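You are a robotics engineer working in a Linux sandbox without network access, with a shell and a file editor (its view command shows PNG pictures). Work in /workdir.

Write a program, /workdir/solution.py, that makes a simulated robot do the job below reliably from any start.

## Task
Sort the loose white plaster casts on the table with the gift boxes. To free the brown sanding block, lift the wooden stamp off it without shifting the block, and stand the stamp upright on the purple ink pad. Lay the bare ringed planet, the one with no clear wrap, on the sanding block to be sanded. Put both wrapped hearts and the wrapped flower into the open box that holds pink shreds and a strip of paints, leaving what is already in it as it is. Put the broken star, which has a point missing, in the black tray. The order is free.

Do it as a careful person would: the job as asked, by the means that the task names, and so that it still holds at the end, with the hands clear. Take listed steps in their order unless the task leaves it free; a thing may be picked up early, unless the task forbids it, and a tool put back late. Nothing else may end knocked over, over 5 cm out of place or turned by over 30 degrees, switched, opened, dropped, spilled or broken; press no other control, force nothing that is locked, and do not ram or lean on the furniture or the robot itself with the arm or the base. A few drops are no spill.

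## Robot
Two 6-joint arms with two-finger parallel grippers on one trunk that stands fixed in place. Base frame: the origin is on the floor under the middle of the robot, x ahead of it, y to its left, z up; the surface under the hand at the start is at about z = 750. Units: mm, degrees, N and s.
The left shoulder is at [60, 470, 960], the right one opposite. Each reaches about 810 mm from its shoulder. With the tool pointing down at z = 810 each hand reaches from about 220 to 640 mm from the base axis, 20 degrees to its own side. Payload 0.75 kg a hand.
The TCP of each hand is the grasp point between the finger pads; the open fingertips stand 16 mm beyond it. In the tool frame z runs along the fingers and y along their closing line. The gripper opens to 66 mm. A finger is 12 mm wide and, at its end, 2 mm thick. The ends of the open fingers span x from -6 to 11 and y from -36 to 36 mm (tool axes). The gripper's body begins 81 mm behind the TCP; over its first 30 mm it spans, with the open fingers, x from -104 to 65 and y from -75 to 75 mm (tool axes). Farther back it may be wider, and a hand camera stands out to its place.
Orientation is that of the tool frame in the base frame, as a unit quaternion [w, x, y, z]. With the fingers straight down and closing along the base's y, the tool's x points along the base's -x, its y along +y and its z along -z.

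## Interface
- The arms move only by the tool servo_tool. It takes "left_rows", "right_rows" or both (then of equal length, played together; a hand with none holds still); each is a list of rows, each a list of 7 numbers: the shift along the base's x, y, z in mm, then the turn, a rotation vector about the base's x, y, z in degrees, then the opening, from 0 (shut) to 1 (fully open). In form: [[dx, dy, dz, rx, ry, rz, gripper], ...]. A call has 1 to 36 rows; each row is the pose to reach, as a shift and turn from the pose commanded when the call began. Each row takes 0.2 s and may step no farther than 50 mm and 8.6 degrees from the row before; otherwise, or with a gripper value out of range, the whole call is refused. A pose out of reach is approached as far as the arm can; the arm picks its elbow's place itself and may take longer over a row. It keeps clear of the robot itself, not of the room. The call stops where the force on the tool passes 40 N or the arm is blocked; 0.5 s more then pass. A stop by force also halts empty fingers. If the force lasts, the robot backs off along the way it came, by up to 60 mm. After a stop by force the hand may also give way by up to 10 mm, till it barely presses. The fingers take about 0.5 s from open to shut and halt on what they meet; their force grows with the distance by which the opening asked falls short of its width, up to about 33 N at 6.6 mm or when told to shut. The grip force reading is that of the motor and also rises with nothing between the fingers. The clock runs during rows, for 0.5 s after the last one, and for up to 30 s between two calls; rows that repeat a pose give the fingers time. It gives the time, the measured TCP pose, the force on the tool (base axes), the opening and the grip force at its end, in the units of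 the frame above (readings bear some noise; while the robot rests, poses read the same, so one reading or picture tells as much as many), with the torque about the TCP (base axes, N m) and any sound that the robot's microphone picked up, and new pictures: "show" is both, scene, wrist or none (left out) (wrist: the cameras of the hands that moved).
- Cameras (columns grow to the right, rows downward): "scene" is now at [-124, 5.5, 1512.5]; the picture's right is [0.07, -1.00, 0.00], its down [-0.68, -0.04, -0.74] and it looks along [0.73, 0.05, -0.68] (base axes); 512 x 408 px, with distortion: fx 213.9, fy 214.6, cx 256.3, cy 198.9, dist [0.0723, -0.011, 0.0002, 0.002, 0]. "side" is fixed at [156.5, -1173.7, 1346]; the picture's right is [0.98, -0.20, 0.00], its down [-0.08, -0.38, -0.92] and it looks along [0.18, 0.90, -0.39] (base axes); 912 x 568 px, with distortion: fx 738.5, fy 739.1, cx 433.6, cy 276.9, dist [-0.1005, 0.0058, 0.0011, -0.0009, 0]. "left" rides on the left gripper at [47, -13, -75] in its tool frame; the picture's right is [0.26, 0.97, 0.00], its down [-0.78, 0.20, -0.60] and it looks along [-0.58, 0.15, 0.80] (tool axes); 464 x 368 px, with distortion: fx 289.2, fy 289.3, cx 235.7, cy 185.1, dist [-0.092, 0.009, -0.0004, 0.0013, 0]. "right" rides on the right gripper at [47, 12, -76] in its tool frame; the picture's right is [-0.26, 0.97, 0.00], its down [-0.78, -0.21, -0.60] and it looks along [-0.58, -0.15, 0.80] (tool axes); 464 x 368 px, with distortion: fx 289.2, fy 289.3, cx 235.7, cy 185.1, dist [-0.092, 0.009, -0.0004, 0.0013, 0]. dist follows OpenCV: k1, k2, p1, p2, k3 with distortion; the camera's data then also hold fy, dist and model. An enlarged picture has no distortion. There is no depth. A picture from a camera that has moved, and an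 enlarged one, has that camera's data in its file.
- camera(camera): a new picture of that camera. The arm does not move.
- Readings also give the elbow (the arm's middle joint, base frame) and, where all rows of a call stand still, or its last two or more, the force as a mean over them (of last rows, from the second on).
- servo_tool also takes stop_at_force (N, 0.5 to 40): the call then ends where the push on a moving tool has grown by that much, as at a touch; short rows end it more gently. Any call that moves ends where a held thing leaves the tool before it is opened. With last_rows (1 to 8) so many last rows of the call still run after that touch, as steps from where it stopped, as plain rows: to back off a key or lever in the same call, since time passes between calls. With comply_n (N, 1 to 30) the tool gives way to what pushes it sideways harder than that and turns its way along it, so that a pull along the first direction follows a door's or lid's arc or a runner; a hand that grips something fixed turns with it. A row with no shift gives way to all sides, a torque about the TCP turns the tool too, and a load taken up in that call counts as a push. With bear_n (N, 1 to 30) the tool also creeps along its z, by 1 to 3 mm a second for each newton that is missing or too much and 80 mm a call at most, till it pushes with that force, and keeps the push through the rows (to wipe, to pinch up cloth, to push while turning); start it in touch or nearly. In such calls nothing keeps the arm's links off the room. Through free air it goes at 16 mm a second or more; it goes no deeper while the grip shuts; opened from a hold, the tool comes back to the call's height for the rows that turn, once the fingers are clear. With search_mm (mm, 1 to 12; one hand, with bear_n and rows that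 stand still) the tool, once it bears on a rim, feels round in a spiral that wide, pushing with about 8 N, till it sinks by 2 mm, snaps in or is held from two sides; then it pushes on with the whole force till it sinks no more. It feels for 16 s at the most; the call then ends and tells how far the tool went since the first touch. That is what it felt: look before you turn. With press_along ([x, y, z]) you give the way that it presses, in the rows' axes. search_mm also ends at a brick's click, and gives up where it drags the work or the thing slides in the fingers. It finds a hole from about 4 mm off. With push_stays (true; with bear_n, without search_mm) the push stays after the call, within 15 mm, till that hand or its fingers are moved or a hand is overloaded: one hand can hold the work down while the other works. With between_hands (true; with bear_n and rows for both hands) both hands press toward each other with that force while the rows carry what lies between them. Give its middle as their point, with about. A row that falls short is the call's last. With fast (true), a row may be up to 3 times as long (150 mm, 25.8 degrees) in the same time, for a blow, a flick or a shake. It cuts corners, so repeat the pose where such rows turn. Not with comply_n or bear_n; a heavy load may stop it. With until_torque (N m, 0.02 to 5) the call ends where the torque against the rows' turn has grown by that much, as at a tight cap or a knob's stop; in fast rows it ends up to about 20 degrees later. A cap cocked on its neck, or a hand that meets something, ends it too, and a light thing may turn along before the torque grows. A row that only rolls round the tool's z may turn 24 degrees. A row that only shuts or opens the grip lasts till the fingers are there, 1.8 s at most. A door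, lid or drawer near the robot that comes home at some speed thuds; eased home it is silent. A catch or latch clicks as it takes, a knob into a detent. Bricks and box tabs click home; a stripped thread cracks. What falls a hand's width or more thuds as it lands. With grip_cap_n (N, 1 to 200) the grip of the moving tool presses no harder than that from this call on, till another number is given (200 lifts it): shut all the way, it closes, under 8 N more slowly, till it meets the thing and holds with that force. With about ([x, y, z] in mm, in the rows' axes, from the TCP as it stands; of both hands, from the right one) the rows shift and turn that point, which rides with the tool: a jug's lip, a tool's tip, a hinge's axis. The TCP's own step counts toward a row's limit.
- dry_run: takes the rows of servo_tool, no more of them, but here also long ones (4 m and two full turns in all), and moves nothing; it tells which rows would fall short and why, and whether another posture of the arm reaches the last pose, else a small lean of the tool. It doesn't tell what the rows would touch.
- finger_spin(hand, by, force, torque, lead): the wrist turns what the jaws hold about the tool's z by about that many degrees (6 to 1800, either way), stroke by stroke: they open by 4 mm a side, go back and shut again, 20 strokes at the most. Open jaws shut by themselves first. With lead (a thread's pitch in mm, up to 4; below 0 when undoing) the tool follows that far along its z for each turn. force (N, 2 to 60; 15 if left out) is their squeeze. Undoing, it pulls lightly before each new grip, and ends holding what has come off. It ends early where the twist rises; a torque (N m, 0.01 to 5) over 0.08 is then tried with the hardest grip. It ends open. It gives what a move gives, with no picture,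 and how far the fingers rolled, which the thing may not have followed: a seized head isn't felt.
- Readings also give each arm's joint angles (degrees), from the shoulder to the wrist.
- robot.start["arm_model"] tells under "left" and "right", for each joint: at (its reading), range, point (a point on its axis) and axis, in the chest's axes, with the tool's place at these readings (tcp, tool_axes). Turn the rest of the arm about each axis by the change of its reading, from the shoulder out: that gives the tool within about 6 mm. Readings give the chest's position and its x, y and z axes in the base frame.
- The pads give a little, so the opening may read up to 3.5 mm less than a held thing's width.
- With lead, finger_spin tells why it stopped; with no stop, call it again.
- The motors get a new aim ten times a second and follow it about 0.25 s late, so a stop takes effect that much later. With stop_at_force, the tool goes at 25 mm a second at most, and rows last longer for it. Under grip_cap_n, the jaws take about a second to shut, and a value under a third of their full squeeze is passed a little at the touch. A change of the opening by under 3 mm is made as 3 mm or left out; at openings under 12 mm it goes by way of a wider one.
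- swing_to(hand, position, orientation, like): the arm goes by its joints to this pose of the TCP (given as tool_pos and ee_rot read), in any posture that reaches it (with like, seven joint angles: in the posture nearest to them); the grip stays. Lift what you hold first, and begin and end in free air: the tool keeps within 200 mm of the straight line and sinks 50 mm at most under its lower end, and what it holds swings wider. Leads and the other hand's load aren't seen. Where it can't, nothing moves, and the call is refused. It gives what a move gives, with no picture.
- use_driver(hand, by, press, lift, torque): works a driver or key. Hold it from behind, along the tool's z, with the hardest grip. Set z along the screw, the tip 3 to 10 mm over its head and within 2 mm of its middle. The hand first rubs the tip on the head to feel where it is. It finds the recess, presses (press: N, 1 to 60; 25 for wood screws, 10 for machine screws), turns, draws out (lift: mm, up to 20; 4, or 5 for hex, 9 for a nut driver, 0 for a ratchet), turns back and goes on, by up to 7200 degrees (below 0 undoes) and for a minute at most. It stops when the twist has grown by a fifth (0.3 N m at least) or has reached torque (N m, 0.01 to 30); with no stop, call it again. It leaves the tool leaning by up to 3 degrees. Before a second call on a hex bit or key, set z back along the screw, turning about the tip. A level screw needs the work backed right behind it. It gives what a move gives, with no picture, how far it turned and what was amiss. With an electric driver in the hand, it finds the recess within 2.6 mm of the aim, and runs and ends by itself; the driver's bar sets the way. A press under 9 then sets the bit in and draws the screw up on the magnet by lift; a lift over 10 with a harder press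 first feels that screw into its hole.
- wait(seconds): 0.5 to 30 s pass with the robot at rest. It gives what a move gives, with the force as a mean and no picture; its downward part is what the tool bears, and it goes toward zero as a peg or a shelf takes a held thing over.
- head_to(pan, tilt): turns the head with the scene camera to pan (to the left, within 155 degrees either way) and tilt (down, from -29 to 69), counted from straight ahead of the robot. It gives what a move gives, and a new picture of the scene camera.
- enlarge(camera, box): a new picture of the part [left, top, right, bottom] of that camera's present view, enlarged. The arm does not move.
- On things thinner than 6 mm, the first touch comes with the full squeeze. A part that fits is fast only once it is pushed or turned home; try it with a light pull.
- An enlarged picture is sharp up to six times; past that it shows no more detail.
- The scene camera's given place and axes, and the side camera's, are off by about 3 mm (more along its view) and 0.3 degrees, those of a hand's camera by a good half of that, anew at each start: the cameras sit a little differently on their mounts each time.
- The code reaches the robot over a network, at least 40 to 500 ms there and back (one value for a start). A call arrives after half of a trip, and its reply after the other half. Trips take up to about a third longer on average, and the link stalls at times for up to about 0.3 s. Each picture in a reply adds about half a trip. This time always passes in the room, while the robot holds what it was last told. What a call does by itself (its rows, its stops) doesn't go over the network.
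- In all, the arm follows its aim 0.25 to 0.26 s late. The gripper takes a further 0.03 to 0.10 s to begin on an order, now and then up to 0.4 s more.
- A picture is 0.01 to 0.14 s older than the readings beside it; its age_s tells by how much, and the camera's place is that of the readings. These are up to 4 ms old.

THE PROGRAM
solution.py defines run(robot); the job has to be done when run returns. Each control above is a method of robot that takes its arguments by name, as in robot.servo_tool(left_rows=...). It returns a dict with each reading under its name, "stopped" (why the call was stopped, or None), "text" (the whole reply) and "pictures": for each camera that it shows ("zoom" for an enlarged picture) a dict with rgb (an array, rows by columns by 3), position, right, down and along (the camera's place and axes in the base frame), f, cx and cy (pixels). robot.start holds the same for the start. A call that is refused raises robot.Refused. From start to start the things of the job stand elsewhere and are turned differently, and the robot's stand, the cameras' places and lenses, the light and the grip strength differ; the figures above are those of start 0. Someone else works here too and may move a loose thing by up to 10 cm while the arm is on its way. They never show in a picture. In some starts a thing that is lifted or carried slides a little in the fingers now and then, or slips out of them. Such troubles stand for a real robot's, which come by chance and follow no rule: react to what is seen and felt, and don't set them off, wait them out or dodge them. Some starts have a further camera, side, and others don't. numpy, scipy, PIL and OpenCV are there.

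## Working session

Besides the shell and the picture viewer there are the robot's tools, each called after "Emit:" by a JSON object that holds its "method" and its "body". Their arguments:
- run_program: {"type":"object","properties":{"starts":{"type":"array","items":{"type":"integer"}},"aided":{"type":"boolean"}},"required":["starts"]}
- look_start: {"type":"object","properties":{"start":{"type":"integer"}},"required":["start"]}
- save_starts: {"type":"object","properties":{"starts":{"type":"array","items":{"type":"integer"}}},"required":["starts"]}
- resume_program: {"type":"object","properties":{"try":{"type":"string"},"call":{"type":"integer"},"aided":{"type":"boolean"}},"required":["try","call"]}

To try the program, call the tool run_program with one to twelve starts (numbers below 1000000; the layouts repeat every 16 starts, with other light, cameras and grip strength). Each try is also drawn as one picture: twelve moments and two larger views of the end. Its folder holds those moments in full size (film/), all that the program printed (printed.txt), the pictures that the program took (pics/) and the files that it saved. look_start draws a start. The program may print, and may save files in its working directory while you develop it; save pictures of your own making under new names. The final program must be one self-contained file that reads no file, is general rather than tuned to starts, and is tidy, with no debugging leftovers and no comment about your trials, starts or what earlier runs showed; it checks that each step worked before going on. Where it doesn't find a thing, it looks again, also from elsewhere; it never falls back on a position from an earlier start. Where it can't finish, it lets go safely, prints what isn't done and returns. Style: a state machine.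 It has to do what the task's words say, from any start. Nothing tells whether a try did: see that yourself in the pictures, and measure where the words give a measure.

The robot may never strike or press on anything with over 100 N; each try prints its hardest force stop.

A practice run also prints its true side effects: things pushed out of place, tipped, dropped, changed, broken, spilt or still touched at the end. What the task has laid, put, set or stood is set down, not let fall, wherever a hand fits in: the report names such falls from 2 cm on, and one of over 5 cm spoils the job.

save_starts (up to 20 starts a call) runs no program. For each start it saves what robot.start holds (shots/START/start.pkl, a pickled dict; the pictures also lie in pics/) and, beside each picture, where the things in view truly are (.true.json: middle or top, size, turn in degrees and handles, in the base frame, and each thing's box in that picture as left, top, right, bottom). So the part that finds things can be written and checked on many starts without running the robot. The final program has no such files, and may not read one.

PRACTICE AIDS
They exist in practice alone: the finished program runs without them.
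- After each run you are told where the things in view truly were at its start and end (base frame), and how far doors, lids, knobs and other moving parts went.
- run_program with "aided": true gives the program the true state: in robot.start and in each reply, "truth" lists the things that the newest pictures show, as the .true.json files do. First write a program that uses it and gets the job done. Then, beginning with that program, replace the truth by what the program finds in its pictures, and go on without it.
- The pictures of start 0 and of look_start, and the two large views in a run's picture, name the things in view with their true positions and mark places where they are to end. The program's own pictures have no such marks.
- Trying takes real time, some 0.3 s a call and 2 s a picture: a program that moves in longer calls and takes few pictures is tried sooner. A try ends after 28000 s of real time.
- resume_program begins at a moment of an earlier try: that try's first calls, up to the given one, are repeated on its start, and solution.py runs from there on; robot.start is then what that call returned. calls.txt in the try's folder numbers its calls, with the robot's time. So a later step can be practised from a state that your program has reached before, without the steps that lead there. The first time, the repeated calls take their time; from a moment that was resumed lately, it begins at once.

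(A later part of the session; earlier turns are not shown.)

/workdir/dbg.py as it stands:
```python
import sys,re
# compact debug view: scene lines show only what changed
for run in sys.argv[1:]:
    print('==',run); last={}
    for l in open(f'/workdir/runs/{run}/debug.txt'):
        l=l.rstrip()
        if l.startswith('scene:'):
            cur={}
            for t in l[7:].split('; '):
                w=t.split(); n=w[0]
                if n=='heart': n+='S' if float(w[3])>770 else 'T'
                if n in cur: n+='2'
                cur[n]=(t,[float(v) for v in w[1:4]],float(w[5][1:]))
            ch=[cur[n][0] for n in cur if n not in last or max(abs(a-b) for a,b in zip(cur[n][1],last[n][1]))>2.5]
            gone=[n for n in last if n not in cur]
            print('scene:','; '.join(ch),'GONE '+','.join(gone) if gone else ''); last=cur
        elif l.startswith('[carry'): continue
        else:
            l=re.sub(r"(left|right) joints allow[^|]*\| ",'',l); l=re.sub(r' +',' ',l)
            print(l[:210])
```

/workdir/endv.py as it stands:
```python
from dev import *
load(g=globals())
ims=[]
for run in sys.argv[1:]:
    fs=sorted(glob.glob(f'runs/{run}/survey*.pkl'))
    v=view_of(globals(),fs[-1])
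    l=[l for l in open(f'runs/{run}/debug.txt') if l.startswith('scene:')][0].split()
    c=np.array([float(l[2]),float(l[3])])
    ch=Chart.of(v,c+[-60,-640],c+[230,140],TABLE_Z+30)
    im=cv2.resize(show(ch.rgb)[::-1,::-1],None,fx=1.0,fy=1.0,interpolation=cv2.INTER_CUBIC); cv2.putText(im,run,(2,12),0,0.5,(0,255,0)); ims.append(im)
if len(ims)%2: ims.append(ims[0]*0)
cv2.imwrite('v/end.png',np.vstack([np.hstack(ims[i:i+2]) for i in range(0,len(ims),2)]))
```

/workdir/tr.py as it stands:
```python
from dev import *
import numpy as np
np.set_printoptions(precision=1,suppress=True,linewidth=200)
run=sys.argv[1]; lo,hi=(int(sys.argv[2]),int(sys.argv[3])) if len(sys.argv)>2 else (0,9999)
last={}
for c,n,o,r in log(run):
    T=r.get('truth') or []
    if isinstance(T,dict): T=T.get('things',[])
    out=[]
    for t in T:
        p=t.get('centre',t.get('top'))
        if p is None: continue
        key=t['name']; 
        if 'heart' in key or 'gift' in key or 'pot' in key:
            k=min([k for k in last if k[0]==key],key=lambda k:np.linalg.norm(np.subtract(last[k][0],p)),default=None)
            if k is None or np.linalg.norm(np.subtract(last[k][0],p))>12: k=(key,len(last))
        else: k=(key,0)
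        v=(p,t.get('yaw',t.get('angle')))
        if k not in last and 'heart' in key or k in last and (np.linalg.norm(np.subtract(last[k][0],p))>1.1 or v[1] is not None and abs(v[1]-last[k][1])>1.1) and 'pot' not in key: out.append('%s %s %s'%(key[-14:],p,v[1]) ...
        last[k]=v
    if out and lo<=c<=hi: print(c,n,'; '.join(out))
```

Emit:
{"method": "run_program", "body": {"starts": [9,12,14,15], "aided": true}}

```text
start 9: the program ran to its end; ended at 453 s after 257 calls; force stops 0; side effects: none; picture: runs/017_start9/film.png
truly, at the start (base frame, mm): stamp middle [464.0, -270.0, 820.0], turned -90.0 degrees; ink pad middle [460.0, -176.0, 757.0], turned 0.0 degrees; wrapped plaster heart middle [458.0, 250.0, 760.0], turned -179.0 degrees; sample box top [432.0, 79.0, 753.0], turned -88.0 degrees; wrapped plaster flower middle [454.0, 357.0, 760.0], turned -149.0 degrees; wrapped plaster heart middle [463.0, -90.0, 793.0], turned -90.0 degrees; plaster planet middle [465.0, -350.0, 761.0], turned 0.0 degrees; sanding block middle [465.0, -270.0, 766.0], turned -90.0 degrees; broken plaster star middle [432.0, -514.0, 759.0], turned 10.0 degrees; black tray top [584.0, -430.0, 754.0], turned 101.0 degrees; sample box tuck flap middle [526.0, 82.0, 928.0], turned to 59.0 degrees (shut 0.0, open 90.0); sample box lid middle [506.0, 81.0, 855.0], turned to 115.0 degrees (shut 0.0, open 150.0); paper shred middle [399.0, 117.0, 781.0], its own corners [[379.0, 184.0, 799.0], [422.0, 52.0, 775.0], [425.0, 55.0, 774.0], [384.0, 184.0, 799.0]], 100% lying open; green paint pot lid middle [459.0, 66.0, 797.0], turned to -0.0 degrees (shut 0.0, open 160.0); plaster rocket middle [421.0, 78.0, 781.0], turned -89.0 degrees; orange paint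 pot lid middle [459.0, 38.0, 797.0], turned to -0.0 degrees (shut 0.0, open 160.0)
truly, at the end (base frame, mm): stamp middle [466.0, -176.0, 803.0], turned -177.0 degrees; ink pad middle [461.0, -176.0, 757.0], turned 0.0 degrees; wrapped plaster heart middle [422.0, 73.0, 803.0], turned 148.0 degrees; wrapped plaster flower middle [414.0, 143.0, 799.0], turned -161.0 degrees; wrapped plaster heart middle [412.0, 14.0, 798.0], turned -174.0 degrees; plaster planet middle [461.0, -267.0, 790.0], turned -92.0 degrees; sanding block middle [463.0, -269.0, 766.0], turned -92.0 degrees; broken plaster star middle [583.0, -435.0, 764.0], turned 9.0 degrees; black tray top [585.0, -430.0, 754.0], turned 101.0 degrees; gift box lid middle [623.0, 485.0, 965.0], turned to -0.0 degrees (shut 0.0, open 150.0); gift box middle [623.0, 501.0, 948.0], turned -1.0 degrees; gift box lid middle [642.0, 402.0, 965.0], turned to -0.0 degrees (shut 0.0, open 150.0); card offcut middle [500.0, -550.0, 751.0], turned -90.0 degrees; gift box lid middle [642.0, 498.0, 909.0], turned to -0.0 degrees (shut 0.0, open 150.0); gift box middle [642.0, 514.0, 892.0], turned 1.0 degrees; gift box middle [642.0, 386.0, 948.0], turned 180.0 degrees
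truly, parts that move: sample box tuck flap turns from 0 (shut) to 90 (open) degrees: 59 at the start, 59 to 59 on the way, 59 at the end; sample box lid turns from 0 (shut) to 150 (open) degrees: 115 at the start, 115 to 115 on the way, 115 at the end; green paint pot lid turns from 0 (shut) to 160 (open) degrees: -0 at the start, -0 to -0 on the way, -0 at the end; orange paint pot lid turns from 0 (shut) to 160 (open) degrees: -0 at the start, -0 to -0 on the way, -0 at the end; gift box lid turns from 0 (shut) to 150 (open) degrees: -0 at the start, -0 to -0 on the way, -0 at the end; gift box lid turns from 0 (shut) to 150 (open) degrees: -0 at the start, -0 to -0 on the way, -0 at the end; gift box lid turns from 0 (shut) to 150 (open) degrees: -0 at the start, -0 to -0 on the way, -0 at the end; gift box lid turns from 0 (shut) to 150 (open) degrees: -0 at the start, -0 to -0 on the way, -0 at the end
finish: boxed {-63.0: 'heart', 63.0: 'flower', 0.0: 'heart'} troubles 0

start 12: the program ran to its end; ended at 498 s after 264 calls; force stops 0; side effects: none; picture: runs/017_start12/film.png
truly, at the start (base frame, mm): stamp middle [314.0, -220.0, 820.0], turned -90.0 degrees; ink pad middle [310.0, -126.0, 757.0], turned 0.0 degrees; wrapped plaster heart middle [296.0, 295.0, 760.0], turned -9.0 degrees; sample box top [282.0, 129.0, 753.0], turned -88.0 degrees; wrapped plaster flower middle [281.0, 387.0, 760.0], turned 3.0 degrees; wrapped plaster heart middle [313.0, -40.0, 793.0], turned -90.0 degrees; plaster planet middle [315.0, -300.0, 761.0], turned 0.0 degrees; sanding block middle [315.0, -220.0, 766.0], turned -90.0 degrees; broken plaster star middle [286.0, -429.0, 759.0], turned 160.0 degrees; black tray top [430.0,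 -370.0, 754.0], turned -89.0 degrees; sample box tuck flap middle [376.0, 132.0, 928.0], turned to 59.0 degrees (shut 0.0, open 90.0); sample box lid middle [356.0, 131.0, 855.0], turned to 115.0 degrees (shut 0.0, open 150.0); gift box lid middle [503.0, 94.0, 965.0], turned to -0.0 degrees (shut 0.0, open 150.0); gift box lid middle [496.0, -184.0, 909.0], turned to -0.0 degrees (shut 0.0, open 150.0); gift box middle [503.0, 78.0, 948.0], turned -180.0 degrees; gift box middle [497.0, -168.0, 892.0], turned -2.0 degrees
truly, at the end (base frame, mm): stamp middle [312.0, -128.0, 803.0], turned 179.0 degrees; ink pad middle [310.0, -126.0, 757.0], turned 0.0 degrees; wrapped plaster heart middle [264.0, 122.0, 803.0], turned -69.0 degrees; sample box top [282.0, 128.0, 753.0], turned -88.0 degrees; wrapped plaster flower middle [253.0, 173.0, 792.0], turned -34.0 degrees; wrapped plaster heart middle [265.0, 70.0, 799.0], turned -155.0 degrees; plaster planet middle [310.0, -220.0, 790.0], turned -112.0 degrees; sanding block middle [312.0, -218.0, 766.0], turned -94.0 degrees; broken plaster star middle [432.0, -366.0, 764.0], turned 158.0 degrees; black tray top [430.0, -370.0, 754.0], turned -89.0 degrees; gift box lid middle [473.0, 535.0, 965.0], turned to -0.0 degrees (shut 0.0, open 150.0); gift box middle [473.0, 551.0, 948.0], turned -1.0 degrees; gift box lid middle [492.0, 452.0, 965.0], turned to -0.0 degrees (shut 0.0, open 150.0); gift box middle [492.0, 436.0, 948.0], turned 180.0 degrees; gift box lid middle [492.0, 548.0, 909.0], turned to -0.0 degrees (shut 0.0, open 150.0); gift box middle [492.0, 564.0, 892.0], turned 1.0 degrees
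truly, parts that move: sample box tuck flap turns from 0 (shut) to 90 (open) degrees: 59 at the start, 59 to 59 on the way, 59 at the end; sample box lid turns from 0 (shut) to 150 (open) degrees: 115 at the start, 115 to 115.9 on the way, 115.9 at the end; gift box lid turns from 0 (shut) to 150 (open) degrees: -0 at the start, -0 to -0 on the way, -0 at the end; gift box lid turns from 0 (shut) to 150 (open) degrees: -0 at the start, -0 to -0 on the way, -0 at the end; gift box lid turns from 0 (shut) to 150 (open) degrees: -0 at the start, -0 to -0 on the way, -0 at the end; gift box lid turns from 0 (shut) to 150 (open) degrees: -0 at the start, -0 to -0 on the way, -0 at the end; gift box lid turns from 0 (shut) to 150 (open) degrees: -0 at the start, -0 to -0 on the way, -0 at the end; gift box lid turns from 0 (shut) to 150 (open) degrees: -0 at the start, -0 to -0 on the way, -0 at the end
Trouble in 'grip': the fingers missed the flower
finish: boxed {-63.0: 'heart', 63.0: 'flower', 0.0: 'heart'} troubles 1

start 14: the program ran to its end; ended at 468 s after 219 calls; force stops 1, the hardest at 40 N; side effects: none; picture: runs/017_start14/film.png
truly, at the start (base frame, mm): stamp middle [314.0, -120.0, 820.0], turned -90.0 degrees; ink pad middle [310.0, -26.0, 757.0], turned 0.0 degrees; wrapped plaster heart middle [292.0, 435.0, 760.0], turned 116.0 degrees; sample box top [282.0, 229.0, 753.0], turned -88.0 degrees; wrapped plaster flower middle [303.0, 535.0, 760.0], turned -46.0 degrees; wrapped plaster heart middle [313.0, 60.0, 793.0], turned -90.0 degrees; plaster planet middle [315.0, -200.0, 761.0], turned 0.0 degrees; sanding block middle [315.0, -120.0, 766.0], turned -90.0 degrees; broken plaster star middle [282.0, -361.0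, 759.0], turned -81.0 degrees; black tray top [430.0, -270.0, 754.0], turned -89.0 degrees; sample box tuck flap middle [376.0, 232.0, 928.0], turned to 59.0 degrees (shut 0.0, open 90.0); gift box lid middle [503.0, 194.0, 965.0], turned to -0.0 degrees (shut 0.0, open 150.0); sample box lid middle [356.0, 231.0, 855.0], turned to 115.0 degrees (shut 0.0, open 150.0); gift box middle [503.0, 178.0, 948.0], turned -180.0 degrees; gift box lid middle [512.0, 281.0, 965.0], turned to -0.0 degrees (shut 0.0, open 150.0); gift box middle [512.0, 297.0, 948.0], turned 0.0 degrees
truly, at the end (base frame, mm): stamp middle [306.0, -24.0, 803.0], turned -5.0 degrees; ink pad middle [310.0, -26.0, 757.0], turned 0.0 degrees; wrapped plaster heart middle [266.0, 241.0, 797.0], turned 71.0 degrees; sample box top [283.0, 228.0, 753.0], turned -88.0 degrees; wrapped plaster flower middle [265.0, 160.0, 798.0], turned -25.0 degrees; wrapped plaster heart middle [267.0, 293.0, 799.0], turned -91.0 degrees; plaster planet middle [307.0, -126.0, 790.0], turned -85.0 degrees; sanding block middle [312.0, -119.0, 766.0], turned -92.0 degrees; broken plaster star middle [431.0, -264.0, 764.0], turned -152.0 degrees; black tray top [430.0, -270.0, 754.0], turned -89.0 degrees; gift box lid middle [492.0, 552.0, 965.0], turned to -0.0 degrees (shut 0.0, open 150.0); gift box lid middle [473.0, 635.0, 965.0], turned to -0.0 degrees (shut 0.0, open 150.0); gift box middle [492.0, 536.0, 948.0], turned 180.0 degrees; gift box middle [473.0, 651.0, 948.0], turned -1.0 degrees; gift box lid middle [499.0, 529.0, 909.0], turned to -0.0 degrees (shut 0.0, open 150.0); gift box lid middle [515.0, 395.0, 965.0], turned to -0.0 degrees (shut 0.0, open 150.0)
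truly, parts that move: sample box tuck flap turns from 0 (shut) to 90 (open) degrees: 59 at the start, 59 to 59 on the way, 59 at the end; gift box lid turns from 0 (shut) to 150 (open) degrees: -0 at the start, -0 to -0 on the way, -0 at the end; sample box lid turns from 0 (shut) to 150 (open) degrees: 115 at the start, 115 to 115 on the way, 115 at the end; gift box lid turns from 0 (shut) to 150 (open) degrees: -0 at the start, -0 to -0 on the way, -0 at the end; gift box lid turns from 0 (shut) to 150 (open) degrees: -0 at the start, -0 to -0 on the way, -0 at the end; gift box lid turns from 0 (shut) to 150 (open) degrees: -0 at the start, -0 to -0 on the way, -0 at the end; gift box lid turns from 0 (shut) to 150 (open) degrees: -0 at the start, -0 to -0 on the way, -0 at the end; gift box lid turns from 0 (shut) to 150 (open) degrees: -0 at the start, -0 to -0 on the way, -0 at the end
finish: boxed {63.0: 'heart', -63.0: 'flower', 0.0: 'heart'} troubles 0

start 15: the program ran to its end; ended at 489 s after 237 calls; force stops 0; side effects: none; picture: runs/017_start15/film.png
truly, at the start (base frame, mm): stamp middle [414.0, -170.0, 820.0], turned -90.0 degrees; ink pad middle [410.0, -76.0, 757.0], turned 0.0 degrees; wrapped plaster heart middle [413.0, 340.0, 760.0], turned -90.0 degrees; sample box top [382.0, 179.0, 753.0], turned -88.0 degrees; wrapped plaster flower middle [389.0, 441.0, 760.0], turned 91.0 degrees; wrapped plaster heart middle [413.0, 10.0, 793.0], turned -90.0 degrees; plaster planet middle [415.0, -250.0, 761.0], turned 0.0 degrees; sanding block middle [415.0, -170.0, 766.0], turned -90.0 degrees; broken plaster star middle [430.0, -327.0, 759.0], turned 4.0 degrees; black tray top [530.0, -320.0, 754.0], turned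 -89.0 degrees; sample box tuck flap middle [476.0, 182.0, 928.0], turned to 59.0 degrees (shut 0.0, open 90.0); sample box lid middle [456.0, 181.0, 855.0], turned to 115.0 degrees (shut 0.0, open 150.0); yellow paint pot lid middle [408.0, 195.0, 797.0], turned to -0.0 degrees (shut 0.0, open 160.0); green paint pot lid middle [409.0, 166.0, 797.0], turned to -0.0 degrees (shut 0.0, open 160.0); brown paint pot lid middle [407.0, 223.0, 797.0], turned to -0.0 degrees (shut 0.0, open 160.0); orange paint pot lid middle [410.0, 138.0, 797.0], turned to -0.0 degrees (shut 0.0, open 160.0)
truly, at the end (base frame, mm): stamp middle [410.0, -73.0, 803.0], turned -4.0 degrees; ink pad middle [411.0, -76.0, 757.0], turned 0.0 degrees; wrapped plaster heart middle [364.0, 169.0, 802.0], turned -110.0 degrees; sample box top [383.0, 179.0, 753.0], turned -88.0 degrees; wrapped plaster flower middle [366.0, 110.0, 798.0], turned 46.0 degrees; wrapped plaster heart middle [366.0, 243.0, 800.0], turned -94.0 degrees; plaster planet middle [407.0, -162.0, 790.0], turned -80.0 degrees; sanding block middle [411.0, -169.0, 766.0], turned -93.0 degrees; broken plaster star middle [528.0, -325.0, 764.0], turned 4.0 degrees; black tray top [532.0, -320.0, 754.0], turned -89.0 degrees; gift box lid middle [573.0, 585.0, 965.0], turned to -0.0 degrees (shut 0.0, open 150.0); gift box lid middle [592.0, 502.0, 965.0], turned to -0.0 degrees (shut 0.0, open 150.0); gift box middle [573.0, 601.0, 948.0], turned -1.0 degrees; gift box middle [592.0, 486.0, 948.0], turned 180.0 degrees; gift box lid middle [600.0, 479.0, 909.0], turned to -0.0 degrees (shut 0.0, open 150.0); gift box lid middle [593.0, 598.0, 909.0], turned to -0.0 degrees (shut 0.0, open 150.0)
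truly, parts that move: sample box tuck flap turns from 0 (shut) to 90 (open) degrees: 59 at the start, 59 to 59 on the way, 59 at the end; sample box lid turns from 0 (shut) to 150 (open) degrees: 115 at the start, 115 to 115 on the way, 115 at the end; yellow paint pot lid turns from 0 (shut) to 160 (open) degrees: -0 at the start, -0 to -0 on the way, -0 at the end; green paint pot lid turns from 0 (shut) to 160 (open) degrees: -0 at the start, -0 to -0 on the way, -0 at the end; brown paint pot lid turns from 0 (shut) to 160 (open) degrees: -0 at the start, -0 to -0 on the way, -0 at the end; orange paint pot lid turns from 0 (shut) to 160 (open) degrees: -0 at the start, -0 to -0 on the way, -0 at the end; gift box lid turns from 0 (shut) to 150 (open) degrees: -0 at the start, -0 to -0 on the way, -0 at the end; gift box lid turns from 0 (shut) to 150 (open) degrees: -0 at the start, -0 to -0 on the way, -0 at the end
Trouble in 'aim': the heart isn't where it was
finish: boxed {63.0: 'heart', -63.0: 'flower', 0.0: 'heart'} troubles 1
```

```bash
cd /workdir; python3 dbg.py 017_start9 017_start12 | grep -v " cal "; python3 endv.py 017_start9 017_start12 017_start14 017_start15
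```

```text
== 017_start9
scene: box 430 73 750 y2 s0.81; block 462 -274 750 y-90 s0.79; pad 458 -182 750 y0 s0.84; sponge 462 -95 750 y90 s0.74; tray 585 -435 750 y-81 s0.69; stamp 461 -274 781 y-92 s0.57; star 431 -515 750 y11 s0.81; flower 451 351 750 y-29 s0.77; heart 456 242 750 y-177 s0.74; planet 465 -357 750 y-4 s0.68; heart 466 -95 782 y-87 s0.64 
[choose call 36 t 67]
MOVE heart: right y47 l28 q5=25 room10 turn-70 up34 bk24 slot -63.0 cost41 to [417.3 12.3 790. ]
 look heart shift [ 0.5 -1. ] turn -4 score 0.63 pics 5 call 39
 down miss [-0.1 -0.2 0.3 0.1 -0.4 0. ] gap 66.0 f 6
 shut miss [ 0.6 1.4 1.2 0.3 -0.3 -0. ] gap 54.6 f 6
 carried miss [-0.3 -0.1 -1.2 0.1 -0.2 -0. ] gap 54.6 f 0
 look open box shift [-3. 2.6] turn 0 score 1.00 pics 5 call 45
 feel 12.5/5 9.6/4 8.6/5 7.7/5 7.0/6 6.1/9 6.0/9 5.6/10 5.5/11 5.3/11 touch
 set miss [ 1.1 1.7 -0.7 0.1 -0.7 0.4] gap 54.6 f 11
 eased miss [ 0.4 1.6 0.8 -0. -0.6 0.3] gap 54.6 f -8
scene:  GONE heartS
 gains {-63.0: 0.58, 63.0: -0.03, 0.0: -0.0}
[choose call 65 t 113]
MOVE stamp: right y59 l4 q5=56 room10 turn-90 up16 bk0 slot None cost5 to [ 457.9 -181.9 764.5]
 look stamp shift [ 2.5 -3. ] turn -3 score 0.61 pics 6 call 68
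 down miss [ 1.2 0.1 -0.7 0.2 -0.2 0. ] gap 59.5 f 6
 shut miss [ 0.4 0.2 -1.8 0.1 -0.1 -0.1] gap 25.7 f 4
 carried miss [ 0. -0.6 -0.5 -0.5 0.1 0.2] gap 25.7 f -1
 look ink pad shift [ 4. -0.5] turn -2 score 0.80 pics 6 call 73
 feel 13.0/6 10.8/4 9.2/4 6.5/6 5.2/5 3.9/6 2.4/10 2.3/12 touch
 set miss [ 1.6 -0.2 -3.7 0.3 -0.4 0. ] gap 25.3 f 12
 eased miss [ 1.9 -0.2 -3.4 0.3 -0.4 0. ] gap 25.3 f 6
scene: stamp 461 -180 764 y0 s0.63 
[choose call 91 t 157]
MOVE broken star: right y-169 l0 q5=40 room60 turn0 up34 bk0 slot None cost5 to [ 585. -435.6 754. ]
 look broken star shift [ 2.5 -1.5] turn -1 score 0.74 pics 7 call 94
 feel 12.8/6 10.8/5 7.9/6 5.7/6 5.0/10 4.9/14 touch
 down miss [-0.1 -1.3 -4.1 -0.1 -0.3 0. ] gap 60.2 f 14
 shut miss [-0. -1.8 0.1 -0.1 -0.3 0. ] gap 41.1 f 10
 carried miss [-0.5 -0.1 -0.5 -0.1 0.1 -0.2] gap 41.1 f 2
 look black tray shift [-0.5 -0.5] turn 1 score 0.87 pics 8 call 105
 feel 12.3/4 10.3/5 8.1/4 6.6/6 6.4/8 6.4/11 6.4/12 touch
 set miss [ 1.1 0.2 0.4 0.1 -0.5 -0.1] gap 41.1 f 12
 eased miss [-0.3 -0.5 2. 0.1 0. 0. ] gap 41.1 f -8
scene: star 583 -437 754 y10 s0.68 
[choose call 123 t 211]
MOVE PRE planet: right y-87 l-20 q5=45 room6 turn0 PUSH slot None cost21 to [ 462.9 -388.5 750. ]
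 look planet shift [0.5 0. ] turn 4 score 0.74 pics 9 call 126
 fork miss [ 0.5 0.2 3.1 -0.2 -0.2 -0. ] gap 66.0 f 6
 pushed miss [ 1.8 1.6 4. -0. -0.2 0.3] gap 54.1 f -7
scene: planet 470 -385 750 y-3 s0.84 
[choose call 138 t 242]
MOVE planet: right y163 l16 q5=66 room9 turn-90 up16 bk0 slot None cost6 to [ 458.6 -274.4 781. ]
 look planet shift [ 2.5 -1.5] turn -1 score 0.93 pics 10 call 141
 feel 12.1/5 10.6/5 8.3/6 8.2/11 8.1/14 touch
 down miss [-0.7 0.4 -0.9 0. 0.2 -0.2] gap 62.2 f 14
 shut miss [-1.2 -1.2 0.3 -0.1 0.3 -0.3] gap 44.0 f 10
 carried miss [-0.2 -0.5 0.4 0.2 0. 0.2] gap 43.9 f -6
 look sanding block shift [ 0.5 -2. ] turn 0 score 0.53 pics 11 call 151
 feel 13.4/6 10.5/4 8.1/4 6.6/6 6.4/10 6.5/10 6.3/14 touch
 set miss [ 1.7 0.6 0.3 0.7 -0.6 0.1] gap 43.9 f 14
 eased miss [ 2. 1.1 2. 0.9 -0.8 0.1] gap 43.9 f -8
scene: planet 460 -272 781 y88 s0.69 
[choose call 168 t 292]
MOVE flower: left y-149 l-8 q5=33 room14 turn-10 up24 bk24 slot 63.0 cost18 to [413.1 132.2 790. ]
 look flower shift [1.5 1. ] turn 2 score 0.70 pics 5 call 171
 feel 12.5/6 11.0/10 10.9/12 touch
 down miss [ 0.4 0.8 1.9 0.1 0.1 -0.1] gap 65.5 f 12
 shut miss [ 1.2 0.7 0.2 0.1 -0.3 -0.2] gap 42.8 f 6
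 carried miss [0.6 0.6 0. 0. 0.1 0.4] gap 42.8 f 0
 look open box shift [1.3 3.5] turn 0 score 1.00 pics 5 call 179
 feel 14.3/5 12.3/6 10.0/6 8.1/7 6.1/7 5.9/8 5.8/12 touch
 set miss [ 1.4 -0.6 -0.2 -0.6 -0.5 0.1] gap 42.8 f 12
 eased miss [ 3.1 0. 1.9 -0.4 -0.4 -0.1] gap 42.8 f -9
scene:  GONE flower
 gains {63.0: 0.62, 0.0: 0.04}
[choose call 196 t 344]
MOVE PRE heart: left y130 l-24 q5=14 room11 turn-30 up16 bk0 slot None cost34 to [445.2 287. 750. ]
 look heart shift [ 1. -2.] turn -4 score 0.56 pics 6 call 199
 feel 12.1/8 10.7/8 9.8/11 9.7/12 9.7/14 touch
 down miss [ 1.6 -1.5 0.7 -0.8 -0.5 0.3] gap 65.5 f 14
 shut miss [ 3.5 -2.7 0.7 -0.9 -0.9 0.6] gap 55.6 f 4
 carried miss [-1.1 0.2 -0.6 -0.1 0.2 -0.3] gap 55.6 f 4
 feel 12.5/6 10.8/6 9.2/6 7.3/6 5.7/8 5.4/10 5.4/14 touch
 set miss [ 2. -2. -0.6 -0.3 -0.2 -0.1] gap 55.6 f 14
 eased miss [ 1.1 -1.8 1.1 0. -0. -0. ] gap 55.6 f -12
scene: heart 444 288 750 y152 s0.74 
[choose call 226 t 398]
MOVE heart: left y18 l20 q5=27 room8 turn-10 up24 bk12 slot 0.0 cost17 to [420.2 72.4 790. ]
 look heart shift [0.5 0.5] turn -1 score 0.74 pics 7 call 229
 feel 12.5/7 10.8/5 8.7/8 8.8/11 8.7/16 touch
 down miss [ 0.8 -0.9 -0.3 0.2 -0.3 0. ] gap 64.8 f 16
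 shut miss [ 1.8 -1.5 -0.1 0. -0.4 0.1] gap 54.7 f 5
 carried miss [ 0.2 -0.1 -1.6 -0.1 0.2 -0.2] gap 54.7 f 1
 look open box shift [0. 0.] turn 0 score 1.00 pics 7 call 239
 feel 15.0/6 13.2/5 10.5/5 10.4/8 10.3/9 10.2/10 10.1/11 touch
 set miss [ 2. -3.5 4.1 -0.5 -0.8 -0.4] gap 54.7 f 11
 eased miss [ 1.9 -2.7 5.5 -0.2 -0.9 -0.4] gap 54.7 f -10
scene:  GONE heartT
 gains {0.0: 0.56}
[choose call 257 t 452]
[finish call 257 t 452]
== 017_start12
scene: box 278 126 750 y2 s0.88; block 309 -221 750 y90 s0.85; pad 306 -128 750 y0 s0.78; sponge 309 -42 750 y90 s0.79; tray 424 -370 750 y90 s0.94; stamp 308 -218 781 y-92 s0.59; flower 278 381 750 y4 s0.81; star 279 -432 750 y159 s0.78; heart 293 293 750 y-10 s0.72; planet 311 -302 750 y-4 s0.70; heart 313 -42 782 y-84 s0.64 
[choose call 36 t 71]
MOVE heart: right y-137 l-20 q5=27 room10 turn-70 up34 bk24 slot -63.0 cost43 to [264.7 65.4 790. ]
 look heart shift [0.5 0. ] turn -6 score 0.78 pics 6 call 40
 down miss [ 2.3 1.9 1.8 0.5 -0.5 -0. ] gap 66.0 f 7
 shut miss [ 2.2 2.7 1.2 0.3 -0.4 -0.1] gap 55.1 f 5
 carried miss [-0.4 1.3 -1.4 0.1 0.1 -0.1] gap 55.1 f 0
 look open box shift [3.4 0. ] turn 0 score 1.00 pics 6 call 45
 feel 12.5/4 11.3/5 10.3/7 8.1/8 8.0/8 7.9/10 7.9/11 touch
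 set miss [ 1.4 0.7 1.9 0.3 -0.5 0. ] gap 55.1 f 11
 eased miss [ 1.2 -0.1 3.4 0.1 -0.3 0.1] gap 55.1 f -8
scene:  GONE heartS
 gains {-63.0: 0.54, 63.0: 0.0, 0.0: 0.0}
[choose call 64 t 123]
MOVE stamp: right y59 l4 q5=43 room11 turn-90 up16 bk0 slot None cost5 to [ 305.8 -128.2 764.5]
 look stamp shift [ 1.5 -4.5] turn -1 score 0.49 pics 7 call 67
 down miss [-0.4 0.1 -1.6 -0.1 0.1 -0. ] gap 60.1 f 7
 shut miss [-0.4 1. -3. 0.1 -0.2 -0.1] gap 24.8 f 3
 carried miss [-2.3 -0.9 -0.9 -0.3 -0.1 0.1] gap 24.1 f 0
 look ink pad shift [ 3. -0.5] turn -2 score 0.79 pics 8 call 72
 feel 13.1/6 10.9/4 8.9/6 6.7/6 4.7/7 2.6/6 1.0/6 none
 set miss [ 1.4 -0.2 -5. 0.3 0.1 -0.4] gap 24.1 f 6
 eased miss [ 1.2 -0.5 -5.4 0.3 0.1 -0.4] gap 24.1 f 4
scene: stamp 305 -129 764 y0 s0.71 
[choose call 89 t 166]
MOVE broken star: right y-21 l-8 q5=30 room37 turn0 up34 bk0 slot None cost5 to [ 423.7 -370.3 754. ]
 look broken star shift [ 0. -1.] turn 2 score 0.81 pics 9 call 92
 feel 12.7/7 11.1/8 8.3/8 8.2/16 touch
 down miss [-2.1 0.1 -0.8 0. 0.1 0.2] gap 63.4 f 16
 shut miss [-1.8 0.2 -0.1 -0. -0. 0. ] gap 41.2 f 13
 carried miss [-1.9 0.7 0.2 -0.1 0.1 0. ] gap 41.2 f 2
 look black tray shift [1. 0.] turn 0 score 0.97 pics 10 call 101
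 feel 13.9/6 10.3/6 7.5/5 6.3/7 6.2/9 6.0/13 touch
 set miss [-0.6 -0. 0. 0.1 -0.2 0.1] gap 41.2 f 13
 eased miss [-1.2 -0.2 1.6 0.2 -0.1 0.1] gap 41.2 f -9
scene: star 424 -369 754 y158 s0.76 
[choose call 117 t 208]
MOVE PRE planet: right y93 l20 q5=24 room4 turn0 PUSH slot None cost24 to [ 309.3 -333.5 750. ]
 look planet shift [-1.5 -1. ] turn 5 score 0.64 pics 11 call 120
 fork miss [-0.3 -0.1 3. -0.2 0.1 -0.1] gap 65.7 f 10
 pushed miss [ 1.4 0.2 2.6 -0. -0.1 -0.1] gap 54.5 f -9
scene: block 305 -220 750 y86 s0.84; planet 315 -332 750 y-2 s0.86 
[choose call 132 t 239]
MOVE planet: right y-16 l-4 q5=31 room7 turn-110 up16 bk0 slot None cost8 to [ 305.1 -220. 781. ]
 look planet shift [0. 0.] turn 0 score 0.94 pics 12 call 135
 feel 12.1/6 10.8/6 9.6/11 9.5/20 touch
 down miss [ 0.4 0.4 0.5 -0.1 0.1 0.3] gap 62.0 f 20
 shut miss [ 0.4 -1.1 -0.1 0. 0.3 0. ] gap 44.2 f 10
 carried miss [-2.6 -0.9 0.7 -0.1 0.3 0.2] gap 44.2 f 1
 look sanding block shift [ 3. -3.5] turn -1 score 0.89 pics 12 call 145
 feel 13.7/7 11.9/6 9.1/6 6.8/5 6.0/8 5.5/13 touch
 set miss [ 0.5 1.1 -0.5 0.4 -0.2 -0. ] gap 44.2 f 13
 eased miss [ 0.8 1.8 2. 0.3 0. -0. ] gap 44.2 f -11
scene: planet 305 -219 781 y69 s0.78 
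[choose call 162 t 293]
MOVE flower: left y-117 l-12 q5=24 room10 turn-40 up24 bk12 slot 63.0 cost19 to [261.1 185.3 790. ]
 look flower shift [1. 2.] turn 2 score 0.65 pics 4 call 165
 feel 12.0/7 10.8/7 8.2/7 6.1/8 5.6/14 touch
 down miss [ 0.3 0.4 -3.4 -0.1 -0.2 0.4] gap 65.7 f 14
 shut miss [-0.3 1. 0.1 -0.1 -0.1 0.5] gap 62.0 f 17
TROUBLE the fingers missed the flower call 173
[recover call 173 t 323]
scene:  
[choose call 181 t 332]
MOVE flower: left y-116 l-12 q5=24 room9 turn-40 up24 bk12 slot 63.0 cost19 to [261.1 185.3 790. ]
 look flower shift [1. 2.5] turn -2 score 0.66 pics 5 call 184
 feel 11.5/8 9.9/10 9.6/17 touch
 down miss [ 0.5 1.1 0.6 0.1 -0.1 0. ] gap 65.3 f 17
 shut miss [ 0.7 1. -0.2 0.1 -0.3 -0.1] gap 53.1 f 14
 carried miss [-1.1 -0.8 0. 0.2 0.2 0.2] gap 53.1 f 1
 look open box shift [-4.2 0.9] turn 0 score 1.00 pics 5 call 193
 feel 14.3/6 11.8/7 10.2/7 8.0/6 6.0/5 5.3/10 5.2/13 touch
 set miss [-0. -2.1 -0.8 -0.3 -0.2 -0.4] gap 53.1 f 13
 eased miss [-0. -1.6 0.9 -0.3 -0.2 -0.3] gap 53.1 f -11
scene:  GONE flower
 gains {63.0: 0.39, 0.0: 0.01}
[choose call 211 t 388]
MOVE PRE heart: left y117 l-32 q5=24 room15 turn0 up16 bk0 slot None cost32 to [292.9 338. 750. ]
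 look heart shift [-0.5 1. ] turn 1 score 0.60 pics 6 call 214
 feel 11.7/8 10.4/11 10.1/15 touch
 down miss [-0.2 0.2 1.1 -0.4 -0.4 -0.2] gap 65.7 f 15
 shut miss [-2.9 -2.2 -0.2 -0.4 -0.2 -1. ] gap 55.1 f 19
 carried miss [ 1. -1.3 -0.9 -0.1 -0.2 -0.4] gap 55.1 f -12
 feel 13.1/9 11.8/8 9.7/8 7.8/8 5.8/8 5.7/19 touch
 set miss [ 1.7 -0.1 -0.3 -0.4 -0.5 -0.2] gap 55.1 f 19
 eased miss [ 0.6 0.3 1.9 -0.2 0. -0.3] gap 55.1 f -13
scene: heart 295 337 750 y-12 s0.74 
[choose call 238 t 441]
MOVE heart: left y-146 l0 q5=23 room13 turn-60 up24 bk40 slot 0.0 cost29 to [262.9 125.4 790. ]
 look heart shift [1. 2.] turn 0 score 0.75 pics 7 call 241
 feel 12.2/7 10.1/10 9.9/20 touch
 down miss [ 1.2 0.2 0.9 0.1 -0.5 -0.1] gap 65.3 f 20
 shut miss [ 1.7 -0. 0.1 0. -0.6 -0.3] gap 54.8 f 13
 carried miss [-0.8 -0.5 0.1 -0.2 -0. 0.1] gap 54.8 f 1
 look open box shift [-0.6 -3.7] turn 0 score 1.00 pics 7 call 249
 feel 17.3/14 16.9/16 16.7/19 touch
 set miss [ 1. -3. 10.7 -0.9 -0.8 0.2] gap 54.5 f 19
 eased miss [ 2. -2.5 12.7 -0.8 -1. 0.2] gap 54.5 f -9
scene:  GONE heartT
 gains {0.0: 0.55}
[choose call 264 t 496]
[finish call 264 t 496]
```

```bash
cd /workdir; python3 dbg.py 017_start14 017_start15 | grep -v " cal "; for s in 9 12 14 15; do echo $s; python3 tr.py 017_start$s | grep "sanding"; done
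```

```text
== 017_start14
scene: box 280 224 750 y2 s0.89; block 313 -121 750 y-90 s0.89; pad 309 -28 750 y0 s0.77; sponge 312 57 750 y-90 s0.80; tray 428 -270 750 y90 s0.93; stamp 313 -120 781 y-84 s0.62; star 286 -362 750 y-80 s0.90; flower 300 528 750 y15 s0.76; heart 287 428 750 y116 s0.74; heart 316 57 782 y-85 s0.68; planet 315 -201 750 y-3 s0.63 
[choose call 36 t 82]
MOVE heart: left y-138 l-20 q5=69 room10 turn-20 up34 bk40 slot 63.0 cost33 to [262.5 286.3 790. ]
 look heart shift [-1. 2.] turn -7 score 0.75 pics 5 call 39
 down miss [-1.4 0.9 1.7 0.1 -0.1 -0.4] gap 66.0 f 7
 shut miss [-0.4 0.2 1.3 -0.1 -0.2 -0.1] gap 54.0 f 8
 carried miss [-0.1 0.7 -0.2 -0.2 -0.1 -0.1] gap 54.0 f 4
 look open box shift [0.8 8.2] turn 0 score 1.00 pics 5 call 44
 feel 12.8/7 10.6/7 8.9/8 6.9/7 6.3/16 touch
 set miss [ 0.2 1.3 0.3 0.2 -0.1 0.2] gap 51.9 f 16
 eased miss [ 0.1 1.1 2.8 0.1 -0.1 0.4] gap 51.9 f -11
scene:  GONE heartS
 gains {-63.0: -0.0, 63.0: 0.56, 0.0: -0.04}
[choose call 60 t 135]
MOVE stamp: right y-39 l4 q5=53 room9 turn80 up16 bk0 slot None cost5 to [308.8 -28.3 764.5]
 look stamp shift [ 1.5 -3. ] turn -5 score 0.62 pics 6 call 63
 down miss [ 0.1 0.8 0.1 0.2 -0.1 0.3] gap 60.0 f 6
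 shut miss [ 0.6 -0.7 -2. 0.1 -0.1 0.4] gap 24.9 f 4
 carried miss [ 0. 0. -1.7 0. 0.2 0.1] gap 24.9 f -0
 look ink pad shift [-2. 1.5] turn 2 score 0.93 pics 6 call 68
 feel 12.7/6 10.1/5 7.9/5 6.0/5 4.3/6 4.0/8 3.8/8 3.4/10 3.3/12 touch
 set miss [ 0.3 2.6 -2.7 0.7 -0.5 -0.1] gap 24.6 f 12
 eased miss [ 0.2 2.7 -2.6 0.7 -0.5 -0.1] gap 24.6 f 7
scene: stamp 302 -26 764 y-3 s0.71 
[choose call 87 t 189]
MOVE broken star: right y100 l-12 q5=29 room17 turn-70 up34 bk0 slot None cost7 to [ 428.6 -269.8 754. ]
 look broken star shift [ 0. -1.] turn 0 score 0.84 pics 7 call 90
 feel 12.5/6 10.2/8 8.3/10 8.2/17 touch
 down miss [-0.7 -1.1 -0.8 0. -0.2 -0.2] gap 63.0 f 17
 !! call 97 time_s: 215.5 | stops so far: 1, the hardest at 40 N | stopped in row 1 (right hand): the force on the tool passed its limit at 40 N (the readings are from after the stop); the commanded pose is now
 shut miss [-1.6 -1.3 0. -0.2 -0. -0.1] gap 41.4 f -0
 carried miss [ 0.8 1.4 2.6 -0.6 -0.3 0.1] gap 41.4 f 2
 look black tray shift [ 0.5 -0.5] turn -1 score 0.90 pics 8 call 100
 feel 15.3/5 12.8/5 11.1/5 9.2/6 7.1/5 6.1/7 5.9/10 5.7/14 touch
 set miss [ 2.7 1.9 -0.3 -0.3 -0.6 0.2] gap 41.4 f 14
 eased miss [ 1.7 0.1 1.3 -1.2 -0.5 0.2] gap 41.4 f -9
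scene: star 431 -269 754 y-152 s0.77 
[choose call 118 t 246]
MOVE PRE planet: right y-85 l-20 q5=22 room4 turn0 PUSH slot None cost26 to [ 314. -233. 750.]
 look planet shift [0.5 0. ] turn 2 score 0.73 pics 9 call 121
 fork miss [ 0.5 0.5 3.6 0.2 -0.2 0.1] gap 66.0 f 5
 pushed miss [-0. 2.4 3.2 0. 0.1 0.2] gap 54.0 f -8
scene: block 309 -121 750 y88 s0.92; planet 316 -227 750 y4 s0.87 
[choose call 133 t 280]
MOVE planet: right y170 l20 q5=51 room5 turn-90 up16 bk0 slot None cost15 to [ 309. -121.4 781. ]
 look planet shift [ 2.5 -1. ] turn -1 score 0.90 pics 10 call 136
 feel 12.0/5 9.7/5 7.5/5 7.0/11 touch
 down miss [-0.5 0.1 -2. -0.1 -0.1 -0.2] gap 62.1 f 11
 shut miss [-0.3 -1.2 0.2 -0.3 -0. -0.5] gap 44.1 f 13
 carried miss [-1.1 -0.1 -0.7 -0.3 0. -0.1] gap 44.1 f 2
 look sanding block shift [-0.5 -8.5] turn 0 score 0.54 pics 11 call 146
 feel 13.0/6 10.5/6 8.8/5 6.6/6 6.5/8 5.9/12 touch
 set miss [ 0.4 0.5 -0.1 0.5 -0.2 0. ] gap 44.1 f 12
 eased miss [-1.3 -0.5 1.5 0.3 0.2 0.1] gap 44.1 f -10
scene: planet 306 -126 781 y-84 s0.85 
[choose call 163 t 342]
MOVE flower: left y-47 l16 q5=24 room10 turn20 up24 bk12 slot -63.0 cost39 to [266.9 160.3 790. ]
 look flower shift [-0.5 2.5] turn 0 score 0.83 pics 6 call 166
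 feel 12.8/7 11.2/15 touch
 down miss [1.6 0.2 2.2 0.2 0. 0.1] gap 65.4 f 15
 shut miss [ 3. 0.4 0.3 0.1 -0.2 0.1] gap 42.9 f 8
 carried miss [-0.8 -0.7 -0.9 0.1 0.1 -0.1] gap 42.6 f 2
 look open box shift [-3.1 3.6] turn 0 score 1.00 pics 6 call 174
 feel 12.7/6 10.5/5 8.6/6 7.0/7 5.6/8 5.4/11 5.2/14 touch
 set miss [ 1.9 -1.9 -0.8 -0.6 -0.1 -0.3] gap 42.6 f 14
 eased miss [ 1.6 -2.7 0.7 -0.4 0.1 -0.3] gap 42.6 f -11
scene:  GONE flower
 gains {-63.0: 0.5, 0.0: -0.02}
[choose call 191 t 400]
MOVE heart: left y-110 l-12 q5=27 room13 turn-50 up24 bk12 slot 0.0 cost15 to [264.7 223.3 790. ]
 look heart shift [1. 3.5] turn -2 score 0.74 pics 7 call 194
 feel 11.4/8 9.5/6 9.1/16 touch
 down miss [-0.7 0.7 0.1 -0. -0.1 0.5] gap 65.1 f 16
 shut miss [ 0.8 -0.3 -0.2 -0.2 -0.5 0. ] gap 54.6 f 8
 carried miss [-0.6 1.2 -0.4 -0. 0.2 0.2] gap 54.6 f 1
 look open box shift [0.2 4.9] turn 0 score 1.00 pics 7 call 203
 feel 13.8/9 12.4/9 10.4/11 9.2/12 8.0/14 8.0/19 touch
 set miss [ 1. -1.3 2. -0.6 -0.4 0.1] gap 54.6 f 19
 eased miss [ 0.9 -1.2 4.1 -0.4 -0.2 0. ] gap 54.6 f -10
scene:  GONE heartT
 gains {0.0: 0.47}
[choose call 219 t 465]
[finish call 219 t 465]
== 017_start15
scene: box 382 179 750 y1 s0.91; block 414 -168 750 y-90 s0.82; pad 409 -75 750 y0 s0.78; sponge 413 11 750 y90 s0.77; tray 528 -318 750 y89 s0.83; stamp 410 -166 781 y86 s0.62; flower 390 441 750 y32 s0.82; star 430 -320 750 y5 s0.78; heart 416 11 782 y-86 s0.69; heart 416 340 750 y-91 s0.69; planet 414 -249 750 y-4 s0.64 
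[choose call 36 t 75]
MOVE heart: left y-139 l-16 q5=87 room8 turn-20 up34 bk40 slot 63.0 cost39 to [365.6 241.6 790. ]
 look heart shift [0. 1.] turn -4 score 0.74 pics 4 call 39
 down miss [ 0.1 -1.1 0.5 -0.3 -0.3 -0. ] gap 66.0 f 7
 shut miss [ 1.1 -0.2 -1.6 0.2 -0.4 0.1] gap 51.1 f 7
 carried miss [-0.9 0.4 -4.4 0.1 -0.2 -0. ] gap 51.0 f 1
 look open box shift [3.4 5.9] turn 0 score 1.00 pics 4 call 45
 feel 8.3/7 6.8/6 4.7/9 4.2/11 3.8/14 touch
 set miss [-0.1 1.1 -2.2 0.1 -0.1 0.1] gap 49.2 f 14
 eased miss [-0.2 0.8 -0.7 0.3 -0.2 0.1] gap 49.2 f -11
scene:  GONE heartS
 gains {-63.0: 0.04, 63.0: 0.75, 0.0: -0.01}
[choose call 63 t 128]
MOVE stamp: right y-46 l8 q5=61 room10 turn90 up16 bk0 slot None cost6 to [409.2 -75. 764.5]
 look stamp shift [ 4. -3.] turn 5 score 0.61 pics 6 call 66
 down miss [ 0.8 1.6 0.4 0.2 -0.3 0.2] gap 60.0 f 6
 shut miss [ 1.1 -0.2 -2.9 -0. -0.1 0.2] gap 23.6 f 4
 carried miss [-0.8 0.1 -1.5 -0.1 0.4 0.2] gap 23.6 f 1
 look ink pad shift [1.5 2. ] turn 1 score 0.93 pics 6 call 71
 feel 13.5/6 11.2/6 9.8/5 7.7/5 5.1/6 4.0/8 3.7/7 3.4/9 3.0/10 1.7/12 touch
 set miss [ 0.3 3.8 -4.3 0.8 -0.6 0.1] gap 23.0 f 12
 eased miss [ 0.7 4.2 -4.4 0.8 -0.7 0.1] gap 22.9 f 7
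scene: stamp 406 -71 764 y-3 s0.74 
[choose call 91 t 182]
MOVE broken star: right y-175 l0 q5=42 room12 turn0 up34 bk0 slot None cost5 to [ 528.1 -317.8 754. ]
 look broken star shift [ 2. -0.5] turn -1 score 0.84 pics 7 call 94
 feel 13.0/5 11.4/6 10.1/11 10.0/15 touch
 down miss [ 0.8 -0.9 1. 0. -0.3 -0. ] gap 62.5 f 15
 shut miss [ 0.5 1.3 0.1 0.2 -0.5 0. ] gap 41.3 f 9
 carried miss [-1. -0.3 -1.3 -0. 0.1 0.2] gap 41.3 f 2
 look black tray shift [ 2. -2.] turn 1 score 0.81 pics 8 call 103
 feel 13.5/5 12.1/5 8.4/4 6.8/7 6.9/9 6.8/10 6.6/13 touch
 set miss [ 2. 0.2 0.6 0.1 -0.5 -0.1] gap 41.2 f 13
 eased miss [-0.9 -0.9 2.2 -0.1 -0.1 -0.1] gap 41.2 f -10
scene: star 527 -319 754 y4 s0.71 
[choose call 120 t 238]
MOVE PRE planet: right y-87 l-20 q5=37 room5 turn0 PUSH slot None cost22 to [ 412.9 -280.5 750. ]
 look planet shift [0.5 0.5] turn 2 score 0.76 pics 9 call 123
 fork miss [ 0.4 -0.1 2.5 0. -0.1 0. ] gap 66.0 f 7
 pushed miss [ 1.9 1.7 3.7 0.1 -0.5 0. ] gap 54.1 f -8
scene: block 410 -167 750 y87 s0.95; planet 414 -274 750 y-1 s0.85 
[choose call 135 t 270]
MOVE planet: right y165 l24 q5=70 room7 turn-80 up16 bk0 slot None cost9 to [ 409.5 -167.1 781. ]
 look planet shift [ 4. -2.] turn 1 score 0.90 pics 10 call 138
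 feel 12.7/6 9.7/6 8.6/8 8.6/11 8.5/13 touch
 down miss [-0.5 0.1 -0.5 0.2 -0.2 0.1] gap 62.2 f 13
 shut miss [-0.3 -1.2 0.1 -0.1 -0.1 -0.2] gap 44.2 f 9
 carried miss [ 0.9 0.7 -0.1 0. -0.2 -0.1] gap 44.0 f -7
 look sanding block shift [1. 4.5] turn 0 score 0.47 pics 10 call 148
 feel 12.6/6 12.2/5 10.0/7 6.5/5 6.2/7 6.2/8 5.9/12 touch
 set miss [ 0.5 1. -0.1 0.6 -0.4 0.2] gap 44.0 f 12
 eased miss [-1.5 0.4 1.9 0.5 0.1 0.6] gap 44.0 f -10
scene: planet 405 -160 781 y-80 s0.78 
[choose call 166 t 328]
MOVE flower: left y-148 l-4 q5=31 room18 turn-40 up24 bk24 slot -63.0 cost21 to [368.3 118.6 790. ]
 look flower shift [0.5 1. ] turn -1 score 0.70 pics 5 call 169
 feel 11.1/6 10.1/11 10.0/18 touch
 down miss [ 0.4 1.2 1. 0. -0.1 -0.2] gap 66.0 f 18
 shut miss [ 0.5 1.3 -0.1 0.1 -0.2 -0.1] gap 53.0 f 18
 carried miss [ 0.2 0.4 -1.2 0.2 -0.2 -0.1] gap 52.9 f 1
 look open box shift [0. 0.] turn 0 score 1.00 pics 5 call 178
 feel 12.6/6 10.9/6 8.8/6 6.6/6 6.1/8 5.9/10 5.7/12 touch
 set miss [ 1.5 -0.5 -0.3 -0.5 -0.6 -0. ] gap 52.9 f 12
 eased miss [ 2.8 -1.4 1.9 -0.4 -0.7 -0. ] gap 52.9 f -10
scene:  GONE flower
 gains {-63.0: 0.65, 0.0: 0.01}
[choose call 197 t 393]
MOVE PRE heart: left y135 l-36 q5=26 room22 turn0 up16 bk0 slot None cost25 to [396.9 430. 750. ]
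 look heart shift [13.5 7.5] turn -7 score 0.19 pics 6 call 200
TROUBLE the heart isn't where it was call 200
[recover call 200 t 412]
scene: heart 405 406 750 y-90 s0.74 
[choose call 207 t 423]
MOVE heart: left y-136 l-12 q5=31 room11 turn-20 up24 bk24 slot 0.0 cost26 to [366.9 178.6 790. ]
 look heart shift [1. 0.5] turn 0 score 0.66 pics 7 call 210
 feel 11.1/6 10.2/6 7.9/7 7.7/8 7.6/16 touch
 down miss [ 1.7 -0.7 -1.4 -0. -0.3 0.2] gap 66.0 f 16
 shut miss [ 2. 0.5 -0. 0.1 -0.2 0.3] gap 54.6 f 14
 carried miss [ 1.1 -2.4 0. 0.1 -0. 0.1] gap 54.5 f 1
 look open box shift [2.2 2.7] turn 0 score 1.00 pics 7 call 221
 feel 12.6/6 10.8/7 10.1/8 10.0/10 9.3/13 touch
 set miss [ 1.3 -0.9 3.3 -0.2 -0.3 0.1] gap 54.5 f 13
 eased miss [ 0.6 -0.5 4.7 -0.1 0. 0.1] gap 54.5 f -10
scene:  GONE heartT
 gains {0.0: 0.57}
[choose call 237 t 486]
[finish call 237 t 486]
9
129 servo_tool plaster planet [470.0, -351.0, 761.0] 0.0; sanding block [461.0, -270.0, 766.0] -92.0
12
71 servo_tool stamp [305.0, -127.0, 840.0] 180.0; sanding block [313.0, -221.0, 766.0] -90.0
122 servo_tool sanding block [312.0, -220.0, 766.0] -92.0
123 servo_tool plaster planet [319.0, -301.0, 761.0] 0.0; sanding block [311.0, -219.0, 766.0] -94.0
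151 servo_tool plaster planet [310.0, -220.0, 791.0] -112.0; sanding block [312.0, -218.0, 766.0] -94.0
14
67 servo_tool stamp [308.0, -28.0, 836.0] -5.0; sanding block [313.0, -121.0, 766.0] -90.0
124 servo_tool sanding block [311.0, -120.0, 766.0] -92.0
15
126 servo_tool plaster planet [417.0, -250.0, 761.0] 0.0; sanding block [412.0, -169.0, 766.0] -93.0
155 servo_tool plaster planet [409.0, -162.0, 790.0] -80.0; sanding block [413.0, -168.0, 766.0] -93.0
157 servo_tool plaster planet [407.0, -163.0, 791.0] -80.0; sanding block [411.0, -169.0, 766.0] -93.0
```

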